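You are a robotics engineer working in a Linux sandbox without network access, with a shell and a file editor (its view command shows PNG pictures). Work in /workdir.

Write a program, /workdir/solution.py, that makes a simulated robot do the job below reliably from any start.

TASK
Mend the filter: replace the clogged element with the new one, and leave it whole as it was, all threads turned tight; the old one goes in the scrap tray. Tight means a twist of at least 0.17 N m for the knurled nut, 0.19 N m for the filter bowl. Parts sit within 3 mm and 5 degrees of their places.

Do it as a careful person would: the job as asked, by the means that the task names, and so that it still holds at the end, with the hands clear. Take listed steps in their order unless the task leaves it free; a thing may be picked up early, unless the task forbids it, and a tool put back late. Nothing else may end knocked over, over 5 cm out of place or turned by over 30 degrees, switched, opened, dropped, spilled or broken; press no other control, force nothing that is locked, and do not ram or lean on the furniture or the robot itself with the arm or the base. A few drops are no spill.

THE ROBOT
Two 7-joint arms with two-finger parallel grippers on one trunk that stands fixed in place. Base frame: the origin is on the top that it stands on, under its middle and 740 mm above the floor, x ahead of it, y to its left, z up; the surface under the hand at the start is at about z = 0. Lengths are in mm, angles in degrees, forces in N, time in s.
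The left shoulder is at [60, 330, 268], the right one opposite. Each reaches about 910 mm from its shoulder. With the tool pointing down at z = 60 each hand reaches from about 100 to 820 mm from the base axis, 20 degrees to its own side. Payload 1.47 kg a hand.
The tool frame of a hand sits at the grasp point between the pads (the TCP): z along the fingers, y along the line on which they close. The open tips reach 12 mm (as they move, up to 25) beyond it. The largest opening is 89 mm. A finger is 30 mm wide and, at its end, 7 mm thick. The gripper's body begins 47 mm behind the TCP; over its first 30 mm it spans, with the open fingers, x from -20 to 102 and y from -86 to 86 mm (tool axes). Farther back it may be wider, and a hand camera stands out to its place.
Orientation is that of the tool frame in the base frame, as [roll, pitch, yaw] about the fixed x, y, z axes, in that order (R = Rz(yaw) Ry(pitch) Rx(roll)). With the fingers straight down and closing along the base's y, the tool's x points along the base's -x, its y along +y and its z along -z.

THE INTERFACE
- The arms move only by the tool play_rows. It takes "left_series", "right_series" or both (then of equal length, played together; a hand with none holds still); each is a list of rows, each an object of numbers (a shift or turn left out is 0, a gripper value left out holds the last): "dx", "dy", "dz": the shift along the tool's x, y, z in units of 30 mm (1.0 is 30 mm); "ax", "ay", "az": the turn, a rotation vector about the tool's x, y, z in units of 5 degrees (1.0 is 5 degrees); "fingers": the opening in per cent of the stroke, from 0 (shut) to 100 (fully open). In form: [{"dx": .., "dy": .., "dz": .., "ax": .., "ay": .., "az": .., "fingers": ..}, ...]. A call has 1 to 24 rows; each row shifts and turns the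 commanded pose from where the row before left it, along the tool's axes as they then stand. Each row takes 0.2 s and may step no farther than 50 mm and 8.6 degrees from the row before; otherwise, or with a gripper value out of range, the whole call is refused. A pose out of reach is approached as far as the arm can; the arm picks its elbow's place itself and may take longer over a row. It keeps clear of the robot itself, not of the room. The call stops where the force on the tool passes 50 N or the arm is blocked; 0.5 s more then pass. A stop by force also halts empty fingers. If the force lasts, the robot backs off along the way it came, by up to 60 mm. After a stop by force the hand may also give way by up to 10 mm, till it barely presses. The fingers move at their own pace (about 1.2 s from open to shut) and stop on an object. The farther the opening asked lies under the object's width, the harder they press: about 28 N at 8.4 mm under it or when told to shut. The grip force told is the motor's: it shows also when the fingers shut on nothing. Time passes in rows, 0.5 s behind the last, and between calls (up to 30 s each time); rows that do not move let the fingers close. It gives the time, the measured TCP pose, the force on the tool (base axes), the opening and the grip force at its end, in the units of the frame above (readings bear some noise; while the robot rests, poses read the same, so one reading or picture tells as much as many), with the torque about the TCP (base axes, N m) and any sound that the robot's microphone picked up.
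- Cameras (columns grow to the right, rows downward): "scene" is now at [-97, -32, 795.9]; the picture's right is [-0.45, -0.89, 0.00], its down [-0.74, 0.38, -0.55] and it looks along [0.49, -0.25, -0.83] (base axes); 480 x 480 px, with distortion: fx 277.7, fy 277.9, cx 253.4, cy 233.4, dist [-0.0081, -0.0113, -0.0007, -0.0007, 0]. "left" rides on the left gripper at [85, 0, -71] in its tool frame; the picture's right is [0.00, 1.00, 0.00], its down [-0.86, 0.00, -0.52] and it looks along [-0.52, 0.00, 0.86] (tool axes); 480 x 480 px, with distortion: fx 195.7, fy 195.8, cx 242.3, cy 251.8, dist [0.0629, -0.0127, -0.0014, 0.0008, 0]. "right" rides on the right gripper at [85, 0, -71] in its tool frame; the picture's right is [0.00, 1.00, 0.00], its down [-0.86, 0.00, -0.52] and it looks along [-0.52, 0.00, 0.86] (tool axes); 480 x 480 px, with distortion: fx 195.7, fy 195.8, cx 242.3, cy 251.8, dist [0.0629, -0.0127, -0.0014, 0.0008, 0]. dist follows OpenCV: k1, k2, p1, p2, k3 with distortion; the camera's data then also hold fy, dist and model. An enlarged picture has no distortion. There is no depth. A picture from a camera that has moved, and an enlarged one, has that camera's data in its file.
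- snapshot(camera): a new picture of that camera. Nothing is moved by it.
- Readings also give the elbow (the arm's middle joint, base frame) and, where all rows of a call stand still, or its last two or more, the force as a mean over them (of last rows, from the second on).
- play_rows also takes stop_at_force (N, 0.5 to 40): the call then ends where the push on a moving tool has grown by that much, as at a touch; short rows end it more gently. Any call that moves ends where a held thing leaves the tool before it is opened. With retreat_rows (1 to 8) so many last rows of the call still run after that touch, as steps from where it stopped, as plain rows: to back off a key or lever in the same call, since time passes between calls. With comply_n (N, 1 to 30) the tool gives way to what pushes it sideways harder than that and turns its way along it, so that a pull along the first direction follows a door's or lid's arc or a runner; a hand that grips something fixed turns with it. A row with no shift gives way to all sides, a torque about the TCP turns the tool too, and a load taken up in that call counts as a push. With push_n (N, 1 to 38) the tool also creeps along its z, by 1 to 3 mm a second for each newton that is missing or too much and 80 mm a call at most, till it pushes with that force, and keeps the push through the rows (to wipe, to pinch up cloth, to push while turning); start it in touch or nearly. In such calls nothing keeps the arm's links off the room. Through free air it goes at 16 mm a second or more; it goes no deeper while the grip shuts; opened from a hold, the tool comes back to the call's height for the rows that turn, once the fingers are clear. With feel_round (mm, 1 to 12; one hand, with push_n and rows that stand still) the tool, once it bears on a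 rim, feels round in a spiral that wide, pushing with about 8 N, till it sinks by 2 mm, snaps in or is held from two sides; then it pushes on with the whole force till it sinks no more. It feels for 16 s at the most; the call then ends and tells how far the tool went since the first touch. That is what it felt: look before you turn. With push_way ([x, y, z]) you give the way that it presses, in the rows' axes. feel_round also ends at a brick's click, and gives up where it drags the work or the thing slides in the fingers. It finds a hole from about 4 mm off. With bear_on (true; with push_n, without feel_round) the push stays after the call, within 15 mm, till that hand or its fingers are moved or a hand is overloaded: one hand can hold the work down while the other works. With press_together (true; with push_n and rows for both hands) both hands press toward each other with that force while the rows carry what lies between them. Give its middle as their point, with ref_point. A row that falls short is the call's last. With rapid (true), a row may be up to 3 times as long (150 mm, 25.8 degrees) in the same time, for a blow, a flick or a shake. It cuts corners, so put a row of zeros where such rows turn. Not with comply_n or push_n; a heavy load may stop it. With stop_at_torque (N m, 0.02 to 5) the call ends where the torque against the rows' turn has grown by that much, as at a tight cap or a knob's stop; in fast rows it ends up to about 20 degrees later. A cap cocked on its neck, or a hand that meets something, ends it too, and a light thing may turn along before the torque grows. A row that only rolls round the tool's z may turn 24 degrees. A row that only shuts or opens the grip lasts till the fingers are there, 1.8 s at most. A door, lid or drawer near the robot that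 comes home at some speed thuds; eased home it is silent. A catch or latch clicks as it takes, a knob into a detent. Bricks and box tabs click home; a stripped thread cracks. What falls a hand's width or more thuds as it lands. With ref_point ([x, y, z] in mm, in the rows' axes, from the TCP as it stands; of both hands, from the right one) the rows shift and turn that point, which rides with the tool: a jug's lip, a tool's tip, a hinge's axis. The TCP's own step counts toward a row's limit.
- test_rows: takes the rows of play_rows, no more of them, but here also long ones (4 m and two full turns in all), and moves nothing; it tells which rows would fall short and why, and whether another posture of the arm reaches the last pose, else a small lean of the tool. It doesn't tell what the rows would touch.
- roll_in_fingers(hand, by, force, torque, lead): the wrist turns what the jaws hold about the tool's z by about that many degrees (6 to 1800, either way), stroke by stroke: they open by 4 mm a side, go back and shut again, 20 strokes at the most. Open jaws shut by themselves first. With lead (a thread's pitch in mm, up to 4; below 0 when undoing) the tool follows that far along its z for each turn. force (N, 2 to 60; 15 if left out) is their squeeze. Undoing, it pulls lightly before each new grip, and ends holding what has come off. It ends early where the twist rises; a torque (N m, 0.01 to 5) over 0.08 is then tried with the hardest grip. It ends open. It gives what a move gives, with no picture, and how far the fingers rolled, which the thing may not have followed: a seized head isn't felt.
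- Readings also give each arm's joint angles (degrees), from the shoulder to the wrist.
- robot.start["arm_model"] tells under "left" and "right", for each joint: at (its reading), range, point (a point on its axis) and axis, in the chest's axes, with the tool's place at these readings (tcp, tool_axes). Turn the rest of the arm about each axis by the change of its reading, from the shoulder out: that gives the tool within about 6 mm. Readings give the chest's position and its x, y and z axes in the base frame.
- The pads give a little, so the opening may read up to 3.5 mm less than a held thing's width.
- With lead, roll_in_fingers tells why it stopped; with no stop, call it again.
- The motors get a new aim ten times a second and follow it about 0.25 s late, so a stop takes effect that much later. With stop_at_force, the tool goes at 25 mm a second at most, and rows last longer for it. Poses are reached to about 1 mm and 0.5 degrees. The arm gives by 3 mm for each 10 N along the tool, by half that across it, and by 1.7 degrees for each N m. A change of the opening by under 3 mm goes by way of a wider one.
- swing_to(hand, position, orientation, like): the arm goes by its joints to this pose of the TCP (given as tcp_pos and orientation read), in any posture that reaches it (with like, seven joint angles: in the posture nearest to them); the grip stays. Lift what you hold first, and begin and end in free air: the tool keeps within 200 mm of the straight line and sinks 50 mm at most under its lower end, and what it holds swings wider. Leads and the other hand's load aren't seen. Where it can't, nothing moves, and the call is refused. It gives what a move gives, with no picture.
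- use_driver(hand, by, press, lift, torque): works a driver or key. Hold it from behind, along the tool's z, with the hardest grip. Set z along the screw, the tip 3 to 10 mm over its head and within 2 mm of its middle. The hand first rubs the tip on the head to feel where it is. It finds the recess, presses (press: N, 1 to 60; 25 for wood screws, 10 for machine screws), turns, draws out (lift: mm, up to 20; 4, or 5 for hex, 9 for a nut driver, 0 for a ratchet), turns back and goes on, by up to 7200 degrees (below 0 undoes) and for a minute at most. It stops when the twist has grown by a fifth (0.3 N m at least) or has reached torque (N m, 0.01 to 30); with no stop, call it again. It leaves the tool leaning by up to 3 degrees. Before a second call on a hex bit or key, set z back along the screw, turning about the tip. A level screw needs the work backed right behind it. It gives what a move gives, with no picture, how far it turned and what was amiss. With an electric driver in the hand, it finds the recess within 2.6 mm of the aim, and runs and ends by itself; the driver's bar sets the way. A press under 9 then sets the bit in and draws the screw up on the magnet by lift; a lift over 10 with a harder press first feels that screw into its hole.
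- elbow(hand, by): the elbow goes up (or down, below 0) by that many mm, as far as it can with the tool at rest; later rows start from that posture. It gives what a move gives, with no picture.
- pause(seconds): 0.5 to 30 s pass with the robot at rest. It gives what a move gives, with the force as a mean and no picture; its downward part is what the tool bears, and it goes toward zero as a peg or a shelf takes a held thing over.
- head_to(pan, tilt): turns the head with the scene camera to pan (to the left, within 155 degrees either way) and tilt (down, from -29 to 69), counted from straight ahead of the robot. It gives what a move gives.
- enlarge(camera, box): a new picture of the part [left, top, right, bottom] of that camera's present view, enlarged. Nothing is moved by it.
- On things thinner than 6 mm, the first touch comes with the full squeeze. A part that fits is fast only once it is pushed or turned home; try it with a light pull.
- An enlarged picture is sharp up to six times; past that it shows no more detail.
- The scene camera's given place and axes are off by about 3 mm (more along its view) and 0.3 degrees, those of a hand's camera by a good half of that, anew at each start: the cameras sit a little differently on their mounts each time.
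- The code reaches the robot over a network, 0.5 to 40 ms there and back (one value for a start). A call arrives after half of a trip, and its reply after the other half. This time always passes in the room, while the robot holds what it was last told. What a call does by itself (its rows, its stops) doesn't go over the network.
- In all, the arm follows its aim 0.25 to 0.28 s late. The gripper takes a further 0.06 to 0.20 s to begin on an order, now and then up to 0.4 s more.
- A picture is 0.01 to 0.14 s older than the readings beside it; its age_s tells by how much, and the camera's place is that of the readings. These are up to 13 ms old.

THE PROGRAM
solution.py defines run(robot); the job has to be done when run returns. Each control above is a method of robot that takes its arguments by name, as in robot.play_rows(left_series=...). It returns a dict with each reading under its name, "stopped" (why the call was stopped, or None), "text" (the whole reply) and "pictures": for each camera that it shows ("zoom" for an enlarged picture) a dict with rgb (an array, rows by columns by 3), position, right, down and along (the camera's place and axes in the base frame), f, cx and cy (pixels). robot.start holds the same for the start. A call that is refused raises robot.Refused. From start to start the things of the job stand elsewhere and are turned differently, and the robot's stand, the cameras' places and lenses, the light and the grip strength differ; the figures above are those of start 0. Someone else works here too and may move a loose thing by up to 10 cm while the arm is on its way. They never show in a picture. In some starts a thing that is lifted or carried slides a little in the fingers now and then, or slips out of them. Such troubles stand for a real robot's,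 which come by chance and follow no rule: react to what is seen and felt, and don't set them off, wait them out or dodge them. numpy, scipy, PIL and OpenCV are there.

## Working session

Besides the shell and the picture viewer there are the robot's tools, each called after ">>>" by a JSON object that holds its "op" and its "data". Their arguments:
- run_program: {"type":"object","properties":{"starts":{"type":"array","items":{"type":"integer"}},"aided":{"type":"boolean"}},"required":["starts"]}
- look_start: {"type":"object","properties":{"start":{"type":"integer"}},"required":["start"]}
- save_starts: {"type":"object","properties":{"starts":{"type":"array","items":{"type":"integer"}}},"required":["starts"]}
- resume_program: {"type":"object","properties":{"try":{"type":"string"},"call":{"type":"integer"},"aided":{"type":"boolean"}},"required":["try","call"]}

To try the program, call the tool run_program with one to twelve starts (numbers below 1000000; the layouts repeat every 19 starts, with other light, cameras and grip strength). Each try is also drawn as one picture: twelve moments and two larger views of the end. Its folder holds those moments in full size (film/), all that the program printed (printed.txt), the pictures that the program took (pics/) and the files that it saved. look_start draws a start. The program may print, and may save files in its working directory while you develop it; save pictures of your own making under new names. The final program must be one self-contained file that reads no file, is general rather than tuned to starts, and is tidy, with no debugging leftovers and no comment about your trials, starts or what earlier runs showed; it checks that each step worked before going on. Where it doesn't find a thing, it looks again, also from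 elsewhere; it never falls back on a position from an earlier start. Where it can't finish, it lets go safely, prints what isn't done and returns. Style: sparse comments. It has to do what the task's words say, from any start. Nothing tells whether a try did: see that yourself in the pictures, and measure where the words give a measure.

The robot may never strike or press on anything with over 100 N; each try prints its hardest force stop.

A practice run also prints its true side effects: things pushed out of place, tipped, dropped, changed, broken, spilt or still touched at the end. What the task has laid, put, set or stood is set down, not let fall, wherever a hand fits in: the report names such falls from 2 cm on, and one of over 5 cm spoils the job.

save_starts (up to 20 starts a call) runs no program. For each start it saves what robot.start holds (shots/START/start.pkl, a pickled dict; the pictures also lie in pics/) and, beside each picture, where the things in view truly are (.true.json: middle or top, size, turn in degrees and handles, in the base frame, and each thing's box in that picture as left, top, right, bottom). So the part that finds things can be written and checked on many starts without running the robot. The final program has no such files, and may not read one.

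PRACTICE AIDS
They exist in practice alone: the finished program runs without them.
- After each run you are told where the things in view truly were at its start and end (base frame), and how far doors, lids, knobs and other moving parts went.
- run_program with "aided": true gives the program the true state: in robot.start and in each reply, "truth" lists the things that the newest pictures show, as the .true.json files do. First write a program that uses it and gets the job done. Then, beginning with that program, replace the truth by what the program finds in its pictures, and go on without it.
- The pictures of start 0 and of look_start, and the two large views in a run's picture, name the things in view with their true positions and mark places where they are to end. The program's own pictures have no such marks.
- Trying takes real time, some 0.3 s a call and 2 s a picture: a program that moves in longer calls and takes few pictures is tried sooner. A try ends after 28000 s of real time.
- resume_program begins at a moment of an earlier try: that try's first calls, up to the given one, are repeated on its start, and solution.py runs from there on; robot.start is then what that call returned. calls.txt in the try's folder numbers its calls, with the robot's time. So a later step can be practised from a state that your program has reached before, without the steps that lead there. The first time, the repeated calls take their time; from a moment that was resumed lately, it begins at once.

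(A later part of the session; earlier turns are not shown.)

```bash
cd /workdir && ls && wc -l src/* && cat mk.sh rs.sh && cat src/b_arm.py
```

```text
__pycache__
cam.py
e1.py
e2.py
e3.py
el.py
exp.py
holds.py
k2.py
k3.py
k4.py
k5.py
k6.py
k7.py
kin.py
lg.py
lib0.py
mk.sh
mont.py
pics
pleats.pkl
pm.py
post.py
resume_head.py
rs.sh
runs
ser.py
shots
shots_of.py
solution.py
solution_015.py
src
src_015
start0
t1.py
t10.py
t11.py
t2.py
t3.py
t4.py
t5.py
t6.py
t7.py
t8.py
t9.py
tq.py
truths.py
turns.py
  387 src/a_vision.py
  255 src/b_arm.py
  577 src/c_job.py
   35 src/x_drop.py
   36 src/x_resume.py
   82 src/z_debug.py
 1372 total
#!/bin/bash
cd /workdir
if [ "$1" = final ]; then cat src/a_vision.py src/b_arm.py src/c_job.py > solution.py; else cat src/a_vision.py src/b_arm.py src/c_job.py src/z_debug.py > solution.py; fi
python -m py_compile solution.py && wc -l solution.py
#!/bin/bash
# usage: rs.sh COUNT run:call ...
cd /workdir; ./mk.sh; cat src/x_resume.py >> solution.py; echo "COUNT = $1" >> solution.py; shift
python -c "import sys; print('RESUMES =', [(a.split(':')[0], int(a.split(':')[1])) for a in sys.argv[1:]])" "$@" >> solution.py


class Setback(Exception):
    """A step went wrong in a way that another try may mend."""


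class Slip(Setback):
    """The held part is gone."""


class Stuck(Exception):
    """The job can't go on."""


def attitude(yaw, lean=0.0):
    """Fingers down, camera toward yaw; a lean lowers the camera's side."""
    return Rotation.from_euler("xyz", [180, 0, yaw], degrees=True) * Rotation.from_euler("y", -lean, degrees=True)


def wrapped(degrees):
    return (degrees + 180) % 360 - 180


def tip_reach(opening):
    """How far the finger tips stand beyond the TCP."""
    return np.sqrt(55 ** 2 - (opening / 2 - 9) ** 2) - 30


def hand_points(opening):
    """Points on the hull of the hand and wrist, in the tool frame."""
    tip, half = tip_reach(opening), opening / 2
    points = [(x, side * (half + out), z) for x in (-15, 0, 15) for side in (-1, 1)
              for out, z in ((0, tip), (8, tip), (16, tip - 18), (24, tip - 35))]
    points += [(x, y, -47) for x in (-20, 10, 40, 70, 102) for y in (-86, -57, -28, 0, 28, 57, 86)]
    points += [(x, y, z) for x, z in ((-45, -95), (120, -95), (-50, -145), (-55, -190), (55, -190), (-65, -250))
               for y in (-50, 0, 50)]
    return np.array(points, float)


class Chain:
    """An arm's joints, from the robot's own model of them."""

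    def __init__(self, model, chest):
        self.rest, self.axes = np.array(model["at"]), unit(np.array(model["axis"]))
        self.points, self.tcp = np.array(model["point"]) + chest, np.array(model["tcp"]) + chest
        self.tool = np.array(model["tool_axes"]).T
        # Keep off the joints' stops, and off the straight shoulder and wrist.
        self.limits = np.array(model["range"], float).T + [[7], [-7]]
        self.limits[1, 1], self.limits[0, 5] = -8, 15

    def frames(self, angles):
        turn, shift, points = np.eye(3), np.zeros(3), []
        for point, spin in zip(self.points, self.axes * np.radians(angles - self.rest)[:, None]):
            points.append(turn @ point + shift)
            turn = turn @ cv2.Rodrigues(spin)[0]
            shift = points[-1] - turn @ point
        return turn @ self.tcp + shift, turn @ self.tool, np.array(points)

    def posture(self, tcp, yaw, lean):
        """Joint angles that keep the right elbow up, in from the wall and off the trunk; and how strained they are."""
        wanted = attitude(yaw, lean).as_matrix()
        azimuth = bearing(tcp - 250 * wanted[:, 2] - self.points[0])
        inward = heading(azimuth + 90)
        # In rows the elbow follows the wrist's turn by about this much.
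        drift = 0.5 * np.clip(azimuth - yaw - 10, -100, 100) * inward

        def misfit(angles):
            place, turn, points = self.frames(angles)
            elbow = points[3] - points[0]
            room = np.array([(elbow - drift)[1], elbow[2] - 150, np.hypot(*points[3, :2]) - 180, 5 * (165 - angles[3])])
            return np.r_[place - tcp, 200 * (turn - wanted).ravel(),
                         0.01 * ((elbow - drift) @ inward - 135), 0.03 * np.minimum(room, 0)]

        guess = np.clip([azimuth - 50, -35, 50, 140, 20, 70, azimuth - yaw], *(self.limits + [[1], [-1]]))
        found = least_squares(misfit, guess, bounds=self.limits, xtol=1e-4, ftol=1e-4, max_nfev=60)
        return found.x, np.linalg.norm(found.fun)


class Arm:
    """One arm. It keeps the commanded pose, from which the rows count."""
    STROKE = 89.0

    def __init__(self, robot, side):
        self.robot, self.side, self.reply = robot, side, robot.start
        self.chain = Chain(robot.start["arm_model"][side], robot.start["chest position"])
        self.shoulder = at(self.chain.points[0], 0)
        self.holding = False
        self.take_measured_pose()
        picture = robot.start["pictures"][side]
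        back = self.attitude.inv()
        self.lens = {**picture, **{key: back.apply(picture[key]) for key in ("right", "down", "along")},
                     "position": back.apply(picture["position"] - self.position)}

    def reading(self, name):
        return np.array(self.reply[f"{self.side}_{name}"], float)

    @property
    def position(self):
        return self.reading("tcp_pos")

    @property
    def attitude(self):
        return Rotation.from_euler("xyz", self.reading("orientation"), degrees=True)

    @property
    def stopped(self):
        return self.reply["stopped"] or ""

    def to_base(self, pose):
        return Pose(self.position + self.attitude.apply(pose.foot), self.attitude.apply(pose.axis))

    def to_tool(self, pose):
        back = self.attitude.inv()
        return Pose(back.apply(pose.foot - self.position), back.apply(pose.axis))

    def azimuth(self, point):
        return bearing(at(point, 0) - self.shoulder)

    def take_measured_pose(self):
        self.aim, self.turn = self.position, self.attitude
        about = self.azimuth(self.aim) - self.reading("joint angles")[6]
        self.yaw = about + wrapped(bearing(self.turn.apply(Y)) + 90 - about)
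        self.lean = np.degrees(np.arctan2(-self.turn.apply(X)[2], -self.turn.apply(UP)[2]))

    def path(self, target, yaw, lean, point=np.zeros(3), step=35.0, turns=(8.0, 8.0)):
        """Stations (TCP, yaw, lean) on which a point of the tool goes round the shoulder to the target."""
        start = self.aim + self.turn.apply(point), self.yaw, self.lean
        ends = np.array([[self.azimuth(p), apart(p, self.shoulder), p[2], *angles]
                         for p, *angles in (start, (target, yaw, lean))])
        change = abs(ends[1] - ends[0])
        length = np.linalg.norm([np.radians(change[0]) * ends[:, 1].max(), change[1], change[2]])
        count = int(np.ceil(max(1, length / step, np.hypot(*change[3:] / turns) - 0.01)))
        return [(at(self.shoulder + reach * heading(azimuth), z) - attitude(*angles).apply(point), *angles)
                for azimuth, reach, z, *angles in np.linspace(*ends, count + 1)[1:]]

    def rows(self, stations):
        rows, place, turn = [], self.aim, self.turn
        for target, yaw, lean in stations:
            shift = turn.inv().apply(target - place) / 30
            spin = (turn.inv() * attitude(yaw, lean)).as_rotvec(degrees=True) / 5
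            parts = int(np.ceil(max(np.linalg.norm(spin) / 1.7, np.linalg.norm(shift) / 1.6, 1)))
            for _ in range(parts):
                rows.append(dict(zip(("dx", "dy", "dz", "ax", "ay", "az"), (np.r_[shift, spin] / parts).tolist())))
                shift = Rotation.from_rotvec(-5 * spin / parts, degrees=True).apply(shift)
            place, turn = target, attitude(yaw, lean)
        return rows

    def play(self, rows, **options):
        """Play rows; True if they all ran."""
        for i in range(0, len(rows), 24):
            self.reply = self.robot.play_rows(**{f"{self.side}_series": rows[i:i + 24]}, **options)
            if self.stopped or "out of reach" in self.reply["text"]:
                return False
        return True

    def check(self, went_well=True):
        """Raise if the part is lost or the last move was cut short."""
        if not went_well:
            self.take_measured_pose()
        if self.holding and (self.reading("opening") < self.holding - 5 or self.reading("finger_force") < 5
                             or "left the tool" in self.stopped):
            self.open(self.holding + 10)
            raise Slip("the part slipped out of the fingers")
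        if not went_well:
            raise Setback(f"the arm was held up ({self.stopped or 'out of reach'})")

    def move(self, target, yaw=None, lean=None, point=np.zeros(3), step=35.0, **options):
        """Bring a point of the tool to the target by rows; False if a force or torque asked for ended that."""
        yaw, lean = self.yaw if yaw is None else yaw, self.lean if lean is None else lean
        stations = self.path(target, yaw, lean, point, step)
        arrived = self.play(self.rows(stations), **options)
        if arrived:
            self.aim, self.turn, self.yaw, self.lean = stations[-1][0], attitude(yaw, lean), yaw, lean
        elif "row's line" in self.stopped and abs(yaw - self.yaw) + abs(lean - self.lean) < 1:
            way = unit(stations[-1][0] - self.aim)
            self.aim, self.turn = self.aim + way * ((self.position - self.aim) @ way), attitude(yaw, lean)
        else:
            self.take_measured_pose()
        self.check(arrived or "asked" in self.stopped)
        return arrived

    def swing(self, target, yaw, lean=0.0):
        """Go by the joints, in hops so short that the tool stays on its path."""
        turns = 3000 / (30 + max(abs(lean), abs(self.lean))), 20.0
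        for tcp, *angles in self.path(target, yaw, lean, step=130.0, turns=turns):
            self.reply = self.robot.swing_to(hand=self.side, position=tcp.tolist(),
                                             orientation=attitude(*angles).as_euler("xyz", degrees=True).tolist(),
                                             like=self.chain.posture(tcp, *angles)[0].tolist())
            self.aim, self.turn, (self.yaw, self.lean) = tcp, attitude(*angles), angles
            self.check(not self.stopped)

    def tuck(self, room=0.0):
        """Swing the elbow down and in from the wall, till it is that far inside the shoulder."""
        for _ in range(3):
            elbow = self.reading("elbow") - self.chain.points[0]
            by = min(room - elbow[1], elbow[2] - 110)
            if by < 10 or self.reading("joint angles")[2] < 10:
                return
            self.reply = self.robot.elbow(hand=self.side, by=-float(by))
            self.check(not self.stopped)

    def can_reach(self, target):
        rows = self.rows(self.path(target, self.yaw, self.lean))
        return "every row is in reach" in self.robot.test_rows(**{f"{self.side}_series": rows})["text"]

    def roll(self, degrees):
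        """Turn about the fingers' axis, anticlockwise from above."""
        count = int(np.ceil(abs(degrees) / 23.5))
        if count:
            self.check(self.play([{"az": float(-degrees / count / 5)}] * count))
        self.yaw += degrees
        self.turn = self.turn * Rotation.from_euler("z", -degrees, degrees=True)

    def feel_down(self):
        """Feel round for the hole and push the held part down it."""
        self.play([{}] * 2, push_n=10.0, feel_round=4.0, push_way=self.turn.inv().apply(-UP).tolist())
        self.take_measured_pose()
        self.check()

    def twist(self, torque, pitch):
        """Screw on what the fingers hold, and let go; True if the twist rose to that torque."""
        self.holding = False
        self.reply = self.robot.roll_in_fingers(hand=self.side, by=60, force=30, torque=torque, lead=pitch)
        self.take_measured_pose()
        return "rose to the torque" in self.stopped

    def open(self, opening):
        self.holding = False
        if not self.play([{"fingers": min(100.0, 100 * opening / self.STROKE)}]):
            self.take_measured_pose()

    def shut(self, width):
        """Close the fingers; True if they stop on a thing of that width."""
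        self.play([{"fingers": 0.0}])
        for _ in range(3):
            if self.reading("opening") < width + 1 and self.reading("finger_force") > 12:
                break
            self.play([{}] * 2)
        self.holding = -4 < self.reading("opening") - width < 3 and width
        return bool(self.holding)

    def snapshot(self):
        return self.robot.snapshot(camera=self.side)["pictures"][self.side]

    def zoom(self, points):
        """An enlarged picture that takes in these points."""
        camera = Camera(self.lens)
        uv = camera.project(self.attitude.inv().apply(points - self.position))
        uv = uv[np.isfinite(uv).all(1)]
        if not len(uv):
            raise Setback("the camera doesn't see that place")
        half = np.clip(np.ptp(uv, axis=0).max() / 2 + 3, 45, camera.size / 2 - 1)
        centre = np.clip((uv.min(0) + uv.max(0)) / 2, half, camera.size - half)
        box = np.r_[centre - half, centre + half].round().astype(int).tolist()
        return self.robot.enlarge(camera=self.side, box=box)["pictures"]["zoom"]
```

```bash
cd /workdir && cat src/c_job.py
```

```text
# start: height of the foot where the thread takes; tight: the twist that the job asks for.
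Thread = namedtuple("Thread", "pitch start tight")
THREADS = {NUT: Thread(1.0, 99.3, 0.17), BOWL: Thread(2.0, 40.3, 0.19)}
# The wrist's angle, from the arm's direction to the camera's, at the two ends of a stroke.
WOUND, UNWOUND = 105.0, -87.0
WRISTS, LEANS = range(-80, 131, 10), (0, 10, 20, 30)
# Between these two leans the hand tips a part by a quarter turn.
TIP_FROM, TIP_TO = 30.0, -60.0
CRUISE = 122.0
FILTER = ("block", "hoses", "stack")
SURVEY = ((at((330, -290), 330), -10.0), (at((300, -110), 330), 20.0),
          (at((290, -400), 330), -10.0), (at((340, 20), 330), 30.0))


def hull(kind, pose, margin):
    toward, side = sideways(pose, pose.foot + [1.0, 2.0, 3.0])
    circle = ring(kind.radius + margin)[:, :2] @ np.array([toward, side])
    return np.vstack([pose.foot + circle + h * pose.axis for h in (-margin / 2, kind.height + margin / 2)])


def width_of(kind):
    return 2 * kind.radius


def grasp_point(kind, pose, yaw, lean):
    """The TCP for a grip across the part, with the pads' corners clear of what it rests on."""
    centre, tilt = middle(kind, pose), np.radians(abs(lean))
    half = kind.radius if is_lying(pose) else kind.height / 2
    above = max(0 if is_lying(pose) else half - kind.bite + 10, 1.5 - half + 10 * np.cos(tilt) + 15 * np.sin(tilt))
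    return centre + above * UP - (tip_reach(width_of(kind)) - 10) * attitude(yaw, lean).apply(UP)


class Job:
    def __init__(self, robot):
        self.robot = robot
        self.arm, self.idle_arm = Arm(robot, "right"), Arm(robot, "left")
        self.white, self.mount = None, np.zeros(3)
        self.axis = self.tray = self.bench = None
        # The poses of the parts on the bench, and the heights of those on the filter.
        self.loose = {}
        self.fitted = {kind: kind.seat for kind in (OLD, DISC, NUT, BOWL)}
        # The part last gripped, and its pose in the tool frame.
        self.held = self.hold = self.misreading = None
        self.taken, self.setbacks = [], 0

    # Looking

    def look(self):
        view = View(self.arm.snapshot(), self.white, self.mount)
        self.white = view.white
        return view

    def look_at(self, kind, pose, margin):
        return View(self.arm.zoom(hull(kind, pose, margin)), self.white, self.mount)

    def survey(self):
        left, aside = self.idle_arm, at((400, 320), 430)
        left.move(aside, left.yaw + left.azimuth(aside) - left.azimuth(left.aim), 0.0)
        self.rise(320.0)
        self.arm.swing(SURVEY[0][0], self.arm.yaw + 20)
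        views = []
        for target, yaw in SURVEY:
            self.rise(260.0)
            self.arm.swing(target, yaw)
            views.append(self.look())
            trays = [tray for tray in map(find_tray, views) if tray is not None]
            if len(views) > 1 and trays and any(map(self.measure_filter, guess_filter(views))):
                self.tray = trays[0]
                self.bench = Bench(views, [self.axis, self.tray])
                guesses = [guess for view in views for guess in guess_part(view, NEW, self.floor_at)]
                if guesses:
                    self.loose[NEW] = max(guesses, key=score_of)[0]
                return
        raise Stuck("the filter or the scrap tray wasn't found")

    def measure_filter(self, guess):
        """Look at the nut from four sides; that gives the filter's axis and the camera's true place."""
        arm, azimuth = self.arm, self.arm.azimuth(guess)
        self.rise(260.0)
        arm.swing(at(guess, 260), azimuth)
        xy, score = fit_stack(self.look_at(DISC, Pose(at(guess, 95), UP), 25), guess, 14)
        if score < 0.25:
            return False
        equations, values, weights = [], [], []
        for wrist, back in ((-85, 0), (10, 0), (95, 60), (110, 0)):
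            arm.swing(at(xy - back * heading(azimuth - wrist)[:2], 165), azimuth - wrist)
            view = View(arm.zoom(hull(DISC, Pose(at(xy, 93), UP), 12)), self.white)
            seen, score = fit_stack(view, xy, 7)
            slant = (seen - view.eye[:2]) / (view.eye[2] - 105)
            equations.append(np.c_[np.eye(2), -(view.axes[:, :2] + view.axes[:, 2:] * slant).T])
            values.append(seen)
            weights += [score / 0.25 if score > 0.3 else 0.0] * 2
        if np.count_nonzero(weights) < 6:
            return False
        weights = np.r_[weights, [0.4] * 3]
        found = np.linalg.lstsq(np.vstack(equations + [np.eye(5)[2:]]) * weights[:, None],
                                np.concatenate(values + [np.zeros(3)]) * weights, rcond=None)[0]
        self.axis, self.mount = found[:2], found[2:]
        return True

    def floor_at(self, xy):
        """The height on which a loose part would rest there, or None where it can't be."""
        if self.bench.read(self.bench.beyond, xy) > 70 or apart(xy, self.axis) < 45 or np.hypot(*xy[:2]) < 70:
            return None
        return TRAY_FLOOR if apart(xy, self.tray) < 55 else 0.0

    def spot_part(self, kind, view, tumbled):
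        """The part's pose, if this wide view and an enlargement of it show the part."""
        guesses = [pose for pose, score in guess_part(view, kind, self.floor_at, tumbled) if score > 0.2]
        for _ in range(4):
            if not guesses:
                break
            centre = middle(kind, guesses[0])
            pose, score = best_resting(self.look_at(kind, guesses[0], 22), kind,
                                       [guess for guess in guesses if apart(middle(kind, guess), centre) < 30])
            if score > 0.52:
                return pose
            guesses = [guess for guess in guesses if apart(middle(kind, guess), centre) >= 30]
        return None

    def find_on_rod(self, kind):
        """Look whether the part is on the filter, and note at what height."""
        arm, start = self.arm, Pose(at(self.axis, kind.seat + 6), UP)
        for wrist in (10, 100, -70):
            self.travel(at(self.axis, 170), arm.azimuth(self.axis) - wrist, 0.0, arm.STROKE)
            view = self.look_at(kind, start, 14)
            pose, score = fit_part(view, kind, start, np.array([UP, sideways(start, view.eye)[1]]), 9)
            if score > 0.42 and apart(pose.foot, self.axis) < 3 and looks_like(view, kind, pose):
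                self.fitted[kind] = max(pose.foot[2], kind.seat)
                self.loose.pop(kind, None)
                return True
        return False

    def locate(self, kind):
        """Look for a part, first where it was last, then from other places."""
        arm, known = self.arm, self.loose.get(kind, Pose(at(self.axis, 0) + 100 * Y, UP))
        last, tumbled = middle(kind, known), known.axis[2] < 0.7
        if apart(last, self.axis) < 30 and self.find_on_rod(kind):
            return
        azimuth = np.clip(arm.azimuth(last), -25, 60)
        near = arm.shoulder + np.clip(apart(last, arm.shoulder), 280, 440) * heading(azimuth)
        stands = [(at(near, z), azimuth - wrist) for wrist, z in ((0, 215), (80, 250), (-70, 250))]
        stands.sort(key=lambda stand: -round((last - near) @ heading(stand[1]) / 80))
        stands = [stands[(self.setbacks + i) % 3] for i in range(3)]
        for i, (target, yaw) in enumerate(stands + list(SURVEY) + stands):
            self.travel(target, yaw, 0.0, arm.STROKE)
            pose = self.spot_part(kind, self.look(), tumbled or i > 2 or self.setbacks > 2)
            if pose is not None:
                self.loose[kind] = pose
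                return
        if not self.find_on_rod(kind):
            raise Stuck(f"the {kind.name} wasn't found")

    def locate_tray(self):
        arm = self.arm
        for wrist, back in ((0, 70), (80, 80), (-70, 80), (0, 0), (110, 130), (-80, 130)):
            yaw = arm.azimuth(self.tray) - wrist
            stand = at(self.tray, 0) - back * heading(yaw)
            reach = np.clip(apart(stand, arm.shoulder), 240, 450)
            self.travel(at(arm.shoulder + reach * heading(max(arm.azimuth(stand), -35)), 270), yaw, 0.0)
            tray = find_tray(self.look())
            if tray is not None:
                self.tray = tray
                return
        raise Stuck("the scrap tray wasn't found")

    def see_hold(self):
        """The held part's pose in the tool frame as the camera sees it, or None."""
        arm, kind = self.arm, self.held
        pose, across = arm.to_base(self.hold), arm.attitude.apply(Y)
        view = self.look_at(kind, pose, 10)
        ray = unit(middle(kind, pose) - view.eye)
        aside = unit(np.cross(across, ray))
        seen, score = fit_part(view, kind, pose, np.array([aside, across, ray]), 2.5, across)
        if score < 0.6:
            moved = fit_part(view, kind, pose, np.array([aside, ray, across]), 12, across, range(-24, 25, 4))[0]
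            moved = fit_part(view, kind, moved, np.array([aside, across, ray]), 2, across)
            if moved[1] > score + 0.05:
                seen, score = moved
        return arm.to_tool(seen) if score > 0.35 else None

    def measure_hold(self, fresh=False):
        """Follow a slide in the fingers. A fresh grip is known, and shows how far the picture's reading is off."""
        seen = self.see_hold()
        if seen is None:
            return False
        seen = Pose(*(np.array(seen) * [1, 0, 1] - self.misreading))
        change = np.array(seen) - self.hold
        if fresh and np.linalg.norm(change[0]) < 4 and np.linalg.norm(change[1]) < 0.05:
            self.misreading = change
        elif np.linalg.norm(change[0]) > 1.5 or np.linalg.norm(change[1]) > 0.035:
            self.hold = Pose(seen.foot, unit(seen.axis))
        return True

    # Planning

    def obstacles(self, but):
        """Upright cylinders (middle, radius, height) round the things on the bench."""
        things = {kind: (middle(kind, pose), kind.radius + kind.height / 2 * np.hypot(*pose.axis[:2]),
                         hull(kind, pose, 0)[:, 2].max()) for kind, pose in self.loose.items()}
        things["block"] = (self.axis, 52.0, BLOCK_HEIGHT + 10)
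        things["hoses"] = (self.axis, 85.0, 25.0)
        things["stack"] = (self.axis, 28.0, 120.0) if BOWL in self.fitted else (self.axis, 18.0, 108.0)
        things["tray"] = (self.tray, 70.0, TRAY_HEIGHT)
        return [thing for name, thing in things.items() if name not in but]

    def crowding(self, tcp, yaw, lean, opening, things):
        """Zero where the hand has room all round; it grows as the hand comes near things."""
        points = tcp + attitude(yaw, lean).apply(hand_points(opening))
        gaps = [np.maximum(apart(points, xy) - radius, points[:, 2] - height).min() for xy, radius, height in things]
        beyond = self.bench.read(self.bench.beyond, points)
        gaps.append(np.where(beyond > 0, (points[:, 2] - 1.5 * beyond) / 1.8, 99).min())
        return (np.maximum(22 - np.array(gaps), 0) ** 2).sum()

    def strain(self, tcp, yaw, lean):
        return sum(40 * self.arm.chain.posture(place, yaw, lean)[1] ** 2 for place in (tcp, at(tcp, 170)))

    def stances(self, xy, leans, wrists=WRISTS):
        """Yaws and leans for work at a place, each with a cost."""
        azimuth = self.arm.azimuth(xy)
        return [(0.2 * abs(wrist - 10) + 3 * abs(lean - leans[0]), azimuth - wrist, lean)
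                for lean in leans for wrist in wrists]

    def grips(self, kind, pose):
        """The stances for gripping a loose part; those from which it can be stood up cost least."""
        if is_lying(pose):
            azimuth, found = self.arm.azimuth(pose.foot), []
            for way in (1, -1):
                wrist = wrapped(azimuth - bearing(way * pose.axis))
                tips = kind is not OLD and (way > 0 or kind is NEW)
                found += [(0 if tips and lean == TIP_FROM else 300 * (kind is not OLD) + 3 * lean,
                           azimuth - wrist, lean) for lean in LEANS if -125 < wrist < 150]
            return found
        if pose.axis[2] < 0:
            return self.stances(pose.foot, [TIP_FROM]) + [(300 + cost, *rest) for cost, *rest in
                                                          self.stances(pose.foot, LEANS[:-1])]
        if kind in THREADS:
            return [(cost + 10 * lean, yaw, lean) for cost, yaw, lean in self.stances(pose.foot, LEANS)]
        return self.stances(pose.foot, [lean for lean in LEANS if lean >= self.least_lean(kind)])

    def least_lean(self, kind):
        """The old element is gripped with the lean that the arm needs to reach down into the tray."""
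        if kind is not OLD:
            return 0
        return min(LEANS, key=lambda lean: 3 * lean + self.strain(at(self.tray, 40), self.arm.azimuth(self.tray), lean))

    def choose_spot(self, kind):
        """A bare place on the bench, near the filter, with room for the hand."""
        spots = lattice(400, 10) @ LEVEL + at(self.axis, 0)
        reach = apart(spots, self.arm.shoulder)
        cost = apart(spots, self.axis) + 20 * np.maximum(kind.radius + 30 - self.bench.read(self.bench.room, spots), 0)
        cost += 5 * (np.maximum(300 - reach, 0) + np.maximum(reach - 460, 0) + np.maximum(170 - spots[:, 0], 0))
        cost += 5 * np.maximum(self.axis[1] + 60 - spots[:, 1], 0)
        cost += 0.5 * self.bench.read(self.bench.beyond, spots[:, None] + ring(110)).mean(1)
        others = [(self.axis, 230 if kind is BOWL else 140), (self.tray, 130)] + [(xy, 70) for xy in self.taken]
        others += [(pose.foot, 125 if BOWL in (kind, other) else 80) for other, pose in self.loose.items()
                   if other is not kind]
        for xy, distance in others:
            cost += 6 * np.maximum(distance - apart(spots, xy), 0)
        return spots[np.argmin(cost)]

    # Moving

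    def cruise(self, lean):
        """The TCP's height at which the hand and its load pass over all things."""
        points = hand_points(0.0)
        if self.arm.holding:
            points = np.vstack([points, hull(self.held, self.hold, 0)])
        return CRUISE + 12 * (BOWL in self.fitted) - attitude(0, lean).apply(points)[:, 2].min()

    def rise(self, z):
        while self.arm.aim[2] < z - 2:
            self.arm.tuck()
            self.arm.move(at(self.arm.aim, min(z, self.arm.aim[2] + 80)), step=20.0)

    def travel(self, tcp, yaw, lean, opening=None):
        """Go over all things to a place above tcp."""
        arm = self.arm
        z = max(map(self.cruise, np.linspace(arm.lean, lean, 5)))
        self.rise(z)
        if opening and abs(opening - arm.reading("opening")) > 3:
            arm.open(opening)
        # With the fingers raised the arm has little room, so it travels with them down.
        if arm.lean < -10:
            arm.swing(arm.aim, arm.yaw)
        arm.swing(at(tcp, max(z, tcp[2])), yaw, lean if lean > -10 else 0.0)
        if lean <= -10:
            arm.swing(arm.aim, yaw, lean)

    def approach(self, tcp_for, stances, opening, but):
        """Travel over a place, in the stance within reach that leaves hand and arm most room."""
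        things, best = self.obstacles(but), []
        for cost, yaw, lean in sorted((cost + self.crowding(tcp_for(yaw, lean), yaw, lean, opening, things), yaw, lean)
                                      for cost, yaw, lean in stances):
            if len(best) < 3 or cost < best[2][0]:
                best = sorted(best + [(cost + self.strain(tcp_for(yaw, lean), yaw, lean), yaw, lean)])
        for _, yaw, lean in best[:3]:
            try:
                self.travel(tcp_for(yaw, lean), yaw, lean, None if self.arm.holding else opening)
            except self.robot.Refused:
                continue
            if self.arm.can_reach(tcp_for(yaw, lean)):
                return
        raise Stuck("a place is out of the arm's reach")

    def sink(self, target, kind):
        self.arm.tuck()
        if not self.arm.move(target, step=5.0, stop_at_force=8.0) and self.arm.position[2] > target[2] + 3:
            raise Setback(f"the hand met something at the {kind.name}")

    def grip(self, kind, pose):
        """From above the part, go down round it and shut the fingers."""
        arm = self.arm
        self.sink(grasp_point(kind, pose, arm.yaw, arm.lean), kind)
        if not arm.shut(width_of(kind)):
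            arm.open(width_of(kind) + 22)
            raise Setback(f"the fingers missed the {kind.name}")
        foot, axis = arm.to_tool(pose)
        self.held, self.hold = kind, Pose(foot * [1, 0, 1], unit(axis * [1, 0, 1]))
        self.misreading = np.zeros((2, 3))

    def pick_up(self, kind):
        arm, pose = self.arm, self.loose[kind]
        self.approach(lambda yaw, lean: grasp_point(kind, pose, yaw, lean), self.grips(kind, pose),
                      width_of(kind) + 22, [kind])
        self.sink(grasp_point(kind, pose, arm.yaw, arm.lean) + (kind.bite + 25) * UP, kind)
        seen, score = fit_resting(self.look_at(kind, pose, 13), kind, pose, 7)
        if score < 0.45 or abs(seen.axis @ pose.axis) < 0.99:
            raise Setback(f"the {kind.name} isn't where it was")
        self.loose[kind] = seen
        arm.move(at(grasp_point(kind, seen, arm.yaw, arm.lean), arm.aim[2]))
        self.grip(kind, seen)
        self.measure_hold(fresh=True)

    def release(self):
        self.arm.open(width_of(self.held) + 18)
        self.arm.move(self.arm.aim + (self.held.bite + 12) * UP, step=12.0)

    def upright_lean(self):
        return np.degrees(np.arctan2(-self.hold.axis[0], -self.hold.axis[2]))

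    def resting_lean(self, near):
        """The nearest lean at which the held part stands or lies level."""
        return near + (self.upright_lean() - near + 45) % 90 - 45

    def underside(self):
        return hull(self.held, self.arm.to_base(self.hold), 0)[:, 2].min()

    def over(self, spot, floor, yaw, lean):
        """The TCP at which the held part rests on a floor, with its middle over a spot."""
        turn = attitude(yaw, lean)
        return at(spot - turn.apply(middle(self.held, self.hold))[:len(spot)],
                  floor - turn.apply(hull(self.held, self.hold, 0))[:, 2].min())

    def carry_over(self, spot, floor, lean, but, wrists=WRISTS):
        self.approach(lambda yaw, lean: self.over(spot, floor + 3, yaw, lean), self.stances(spot, [lean], wrists),
                      width_of(self.held) + 18, but)

    def set_down(self, spot, floor):
        arm, kind = self.arm, self.held
        for height, step in ((30, 5.0), (-15, 1.5)):
            self.measure_hold()
            lean = self.resting_lean(arm.lean)
            if abs(lean - arm.lean) > 1:
                arm.move(at(self.over(spot, floor, arm.yaw, lean), arm.aim[2]), lean=lean)
            if not arm.move(self.over(spot, floor + height, arm.yaw, arm.lean), step=step, stop_at_force=4.0):
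                break
        else:
            raise Setback(f"the {kind.name} didn't touch down")
        self.measure_hold()
        if self.underside() > floor + 12:
            self.taken.append(spot)
            raise Setback(f"something is in the way of the {kind.name}")
        self.loose[kind] = arm.to_base(self.hold)
        self.release()

    def park(self):
        """Set the held part down on a bare spot; tip a tumbled one toward upright, or turn it for a better grip."""
        arm, kind = self.arm, self.held
        lean, wrists = self.resting_lean(arm.lean), WRISTS
        tumble = wrapped(lean - self.upright_lean())
        if abs(tumble) > 45 and lean > TIP_FROM - 6 and (abs(tumble + 90) > 45 or kind is NEW):
            lean -= TIP_FROM - TIP_TO
        elif 45 < abs(tumble) < 135:
            wrists = (-80, -70, 100, 110)
        patch = np.vstack([ring(radius, 16) for radius in np.linspace(4, kind.radius + 12, 5)])
        for _ in range(4):
            spot = self.choose_spot(kind)
            yaw = arm.azimuth(spot) - 50
            self.travel(spot - 55 * heading(yaw), yaw, max(arm.lean, 0.0))
            if self.look().read("plain", spot + patch).mean() > 0.85:
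                self.carry_over(spot, 0.0, lean, [kind], wrists)
                return self.set_down(spot, 0.0)
            self.taken.append(spot)
        raise Stuck(f"there is no free place for the {kind.name}")

    # Working on the filter

    def foot_height(self):
        return self.arm.to_base(self.hold).foot[2]

    def grip_on_filter(self, kind, stances):
        pose = Pose(at(self.axis, self.fitted[kind]), UP)
        self.approach(lambda yaw, lean: grasp_point(kind, pose, yaw, lean), stances, width_of(kind) + 22, FILTER)
        self.arm.tuck(0.6 * (self.arm.azimuth(self.axis) - self.arm.yaw))
        self.grip(kind, pose)

    def regrip(self, kind, wrist):
        """Let go, turn the wrist back and grip the part again."""
        arm, pose = self.arm, Pose(at(self.axis, self.fitted[kind]), UP)
        arm.open(width_of(kind) + 12)
        arm.move(grasp_point(kind, pose, arm.yaw, 0.0), lean=0.0)
        arm.roll(arm.azimuth(self.axis) - wrist - arm.yaw)
        arm.tuck(0.6 * wrist)
        self.grip(kind, pose)

    def comes_off(self):
        """A light pull; a part that holds is left as it was."""
        start = self.arm.aim
        if self.arm.move(start + 6 * UP, step=2.0, stop_at_force=6.0):
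            return True
        self.arm.move(start)
        return False

    def unscrew(self, kind):
        thread = THREADS[kind]
        self.grip_on_filter(kind, self.stances(self.axis, [0.0], [WOUND]))
        for _ in range(30):
            self.arm.roll(WOUND - UNWOUND)
            self.fitted[kind] = min(self.fitted[kind] + thread.pitch * (WOUND - UNWOUND) / 360, thread.start)
            if self.fitted[kind] > kind.seat + 3 and self.comes_off():
                return
            self.regrip(kind, WOUND)
        raise Stuck(f"the {kind.name} doesn't come off")

    def take_off(self, kind):
        if kind in THREADS:
            self.unscrew(kind)
        else:
            self.grip_on_filter(kind, self.stances(self.axis, [self.least_lean(kind)], range(-30, 61, 10)))
        self.measure_hold(fresh=True)
        del self.fitted[kind]
        self.loose[kind] = Pose(at(self.axis, 0), UP)
        self.arm.move(self.arm.aim + (ROD_TOP + 8 - self.foot_height()) * UP, step=10.0)

    def lower_on(self, kind):
        """Lower the held part over the rod till it rests on its seat or thread."""
        arm = self.arm
        rest = THREADS[kind].start if kind in THREADS else kind.seat
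        if not self.measure_hold():
            raise Setback(f"the {kind.name} doesn't show in the fingers")
        arm.move(at(self.axis, CRUISE - 10), lean=self.upright_lean(), point=self.hold.foot)
        if rest < 60:
            arm.move(at(self.axis, rest + 22), point=self.hold.foot, step=5.0, stop_at_force=4.0)
        for slack in (1.0, 2.2, 2.2):
            self.measure_hold()
            arm.move(at(self.axis, self.foot_height() + 1), lean=self.upright_lean(), point=self.hold.foot)
            arm.move(at(self.axis, rest - 8), point=self.hold.foot, step=1.5, stop_at_force=4.0)
            self.measure_hold()
            if self.foot_height() < rest + slack:
                return
            arm.feel_down()
            if self.foot_height() < rest + 2.2:
                return
        raise Setback(f"the {kind.name} doesn't go on")

    def screw_on(self, kind):
        arm, thread = self.arm, THREADS[kind]
        self.hold = arm.to_tool(Pose(at(self.axis, self.foot_height()), UP))
        margin = 1.5
        for _ in range(30):
            start, yaw = arm.yaw, arm.azimuth(self.axis) - WOUND
            level = max(self.fitted[kind] - thread.pitch * (start - yaw) / 360 - 0.5, kind.seat)
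            free = arm.move(at(self.axis, level), yaw, point=self.hold.foot, stop_at_torque=0.12)
            self.fitted[kind] = max(self.fitted[kind] - thread.pitch * (start - arm.yaw) / 360, kind.seat)
            if not free:
                self.regrip(kind, -20.0)
                if arm.twist(margin * thread.tight, thread.pitch):
                    return
                margin = max(margin - 0.07, 1.15)
            self.regrip(kind, UNWOUND)
        raise Setback(f"the {kind.name} doesn't get tight")

    def put_on(self, kind):
        self.carry_over(self.axis, kind.seat, self.upright_lean(), [kind, *FILTER],
                        [UNWOUND] if kind in THREADS else WRISTS)
        self.lower_on(kind)
        del self.loose[kind]
        self.fitted[kind] = THREADS[kind].start if kind in THREADS else kind.seat
        if kind in THREADS:
            self.screw_on(kind)
        self.release()
        if not self.find_on_rod(kind):
            del self.fitted[kind]
            raise Setback(f"the {kind.name} isn't on the filter")
        if self.fitted[kind] > kind.seat + 3.5:
            raise Setback(f"the {kind.name} sits too high")
        self.fitted[kind] = kind.seat

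    # The steps

    def take(self, kind):
        if kind not in self.fitted:
            self.locate(kind)
        if kind in self.fitted:
            self.take_off(kind)
        else:
            self.pick_up(kind)

    def lay_aside(self, kind):
        if not self.arm.holding:
            self.take(kind)
        self.park()

    def discard_old(self):
        if not self.arm.holding:
            self.take(OLD)
        lean = self.resting_lean(self.arm.lean)
        self.locate_tray()
        spot = self.tray
        self.carry_over(spot, TRAY_FLOOR, lean, [OLD, "tray"])
        self.set_down(spot, TRAY_FLOOR)
        self.locate_tray()
        if apart(spot, self.tray) > 35:
            raise Setback("the scrap tray has been moved")

    def fit(self, kind):
        for _ in range(6):
            if self.arm.holding:
                self.park()
            self.take(kind)
            if abs(self.upright_lean()) < (13 if kind in THREADS else 40):
                return self.put_on(kind)
        raise Stuck(f"the {kind.name} can't be stood up")

    def note_fall(self):
        """The part is somewhere under the hand, and may be lying."""
        centre = middle(self.held, self.arm.to_base(self.hold))
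        self.loose[self.held] = Pose(at(centre, self.held.radius) - self.held.height / 2 * X, X)

    def attempt(self, step):
        for self.setbacks in range(12):
            try:
                return step()
            except Setback as setback:
                print(f"Trying again: {setback}.")
                if self.held in self.fitted and self.arm.holding:
                    self.arm.open(width_of(self.held) + 18)
                elif self.held not in self.fitted and isinstance(setback, Slip):
                    self.note_fall()
        raise Stuck("too many tries")

    def withdraw(self):
        """Put down what the hand holds, and lift the hand clear."""
        for step in [self.park] * bool(self.arm.holding) + [lambda: self.rise(240.0)]:
            try:
                self.attempt(step)
            except (Stuck, self.robot.Refused) as trouble:
                print(f"The hand may not be clear: {trouble}.")


def run(robot):
    job = Job(robot)
    steps = [("find the filter and the tray", job.survey)]
    steps += [(f"take off the {kind.name}", partial(job.lay_aside, kind)) for kind in (BOWL, NUT, DISC)]
    steps += [("put the clogged element in the scrap tray", job.discard_old)]
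    steps += [(f"fit the {kind.name}", partial(job.fit, kind)) for kind in (NEW, DISC, NUT, BOWL)]
    try:
        while steps:
            job.attempt(steps[0][1])
            steps.pop(0)
        print("The filter is mended.")
    except (Stuck, robot.Refused) as trouble:
        print(f"Stopped: {trouble}. Not done: {'; '.join(name for name, _ in steps)}.")
    job.withdraw()
```

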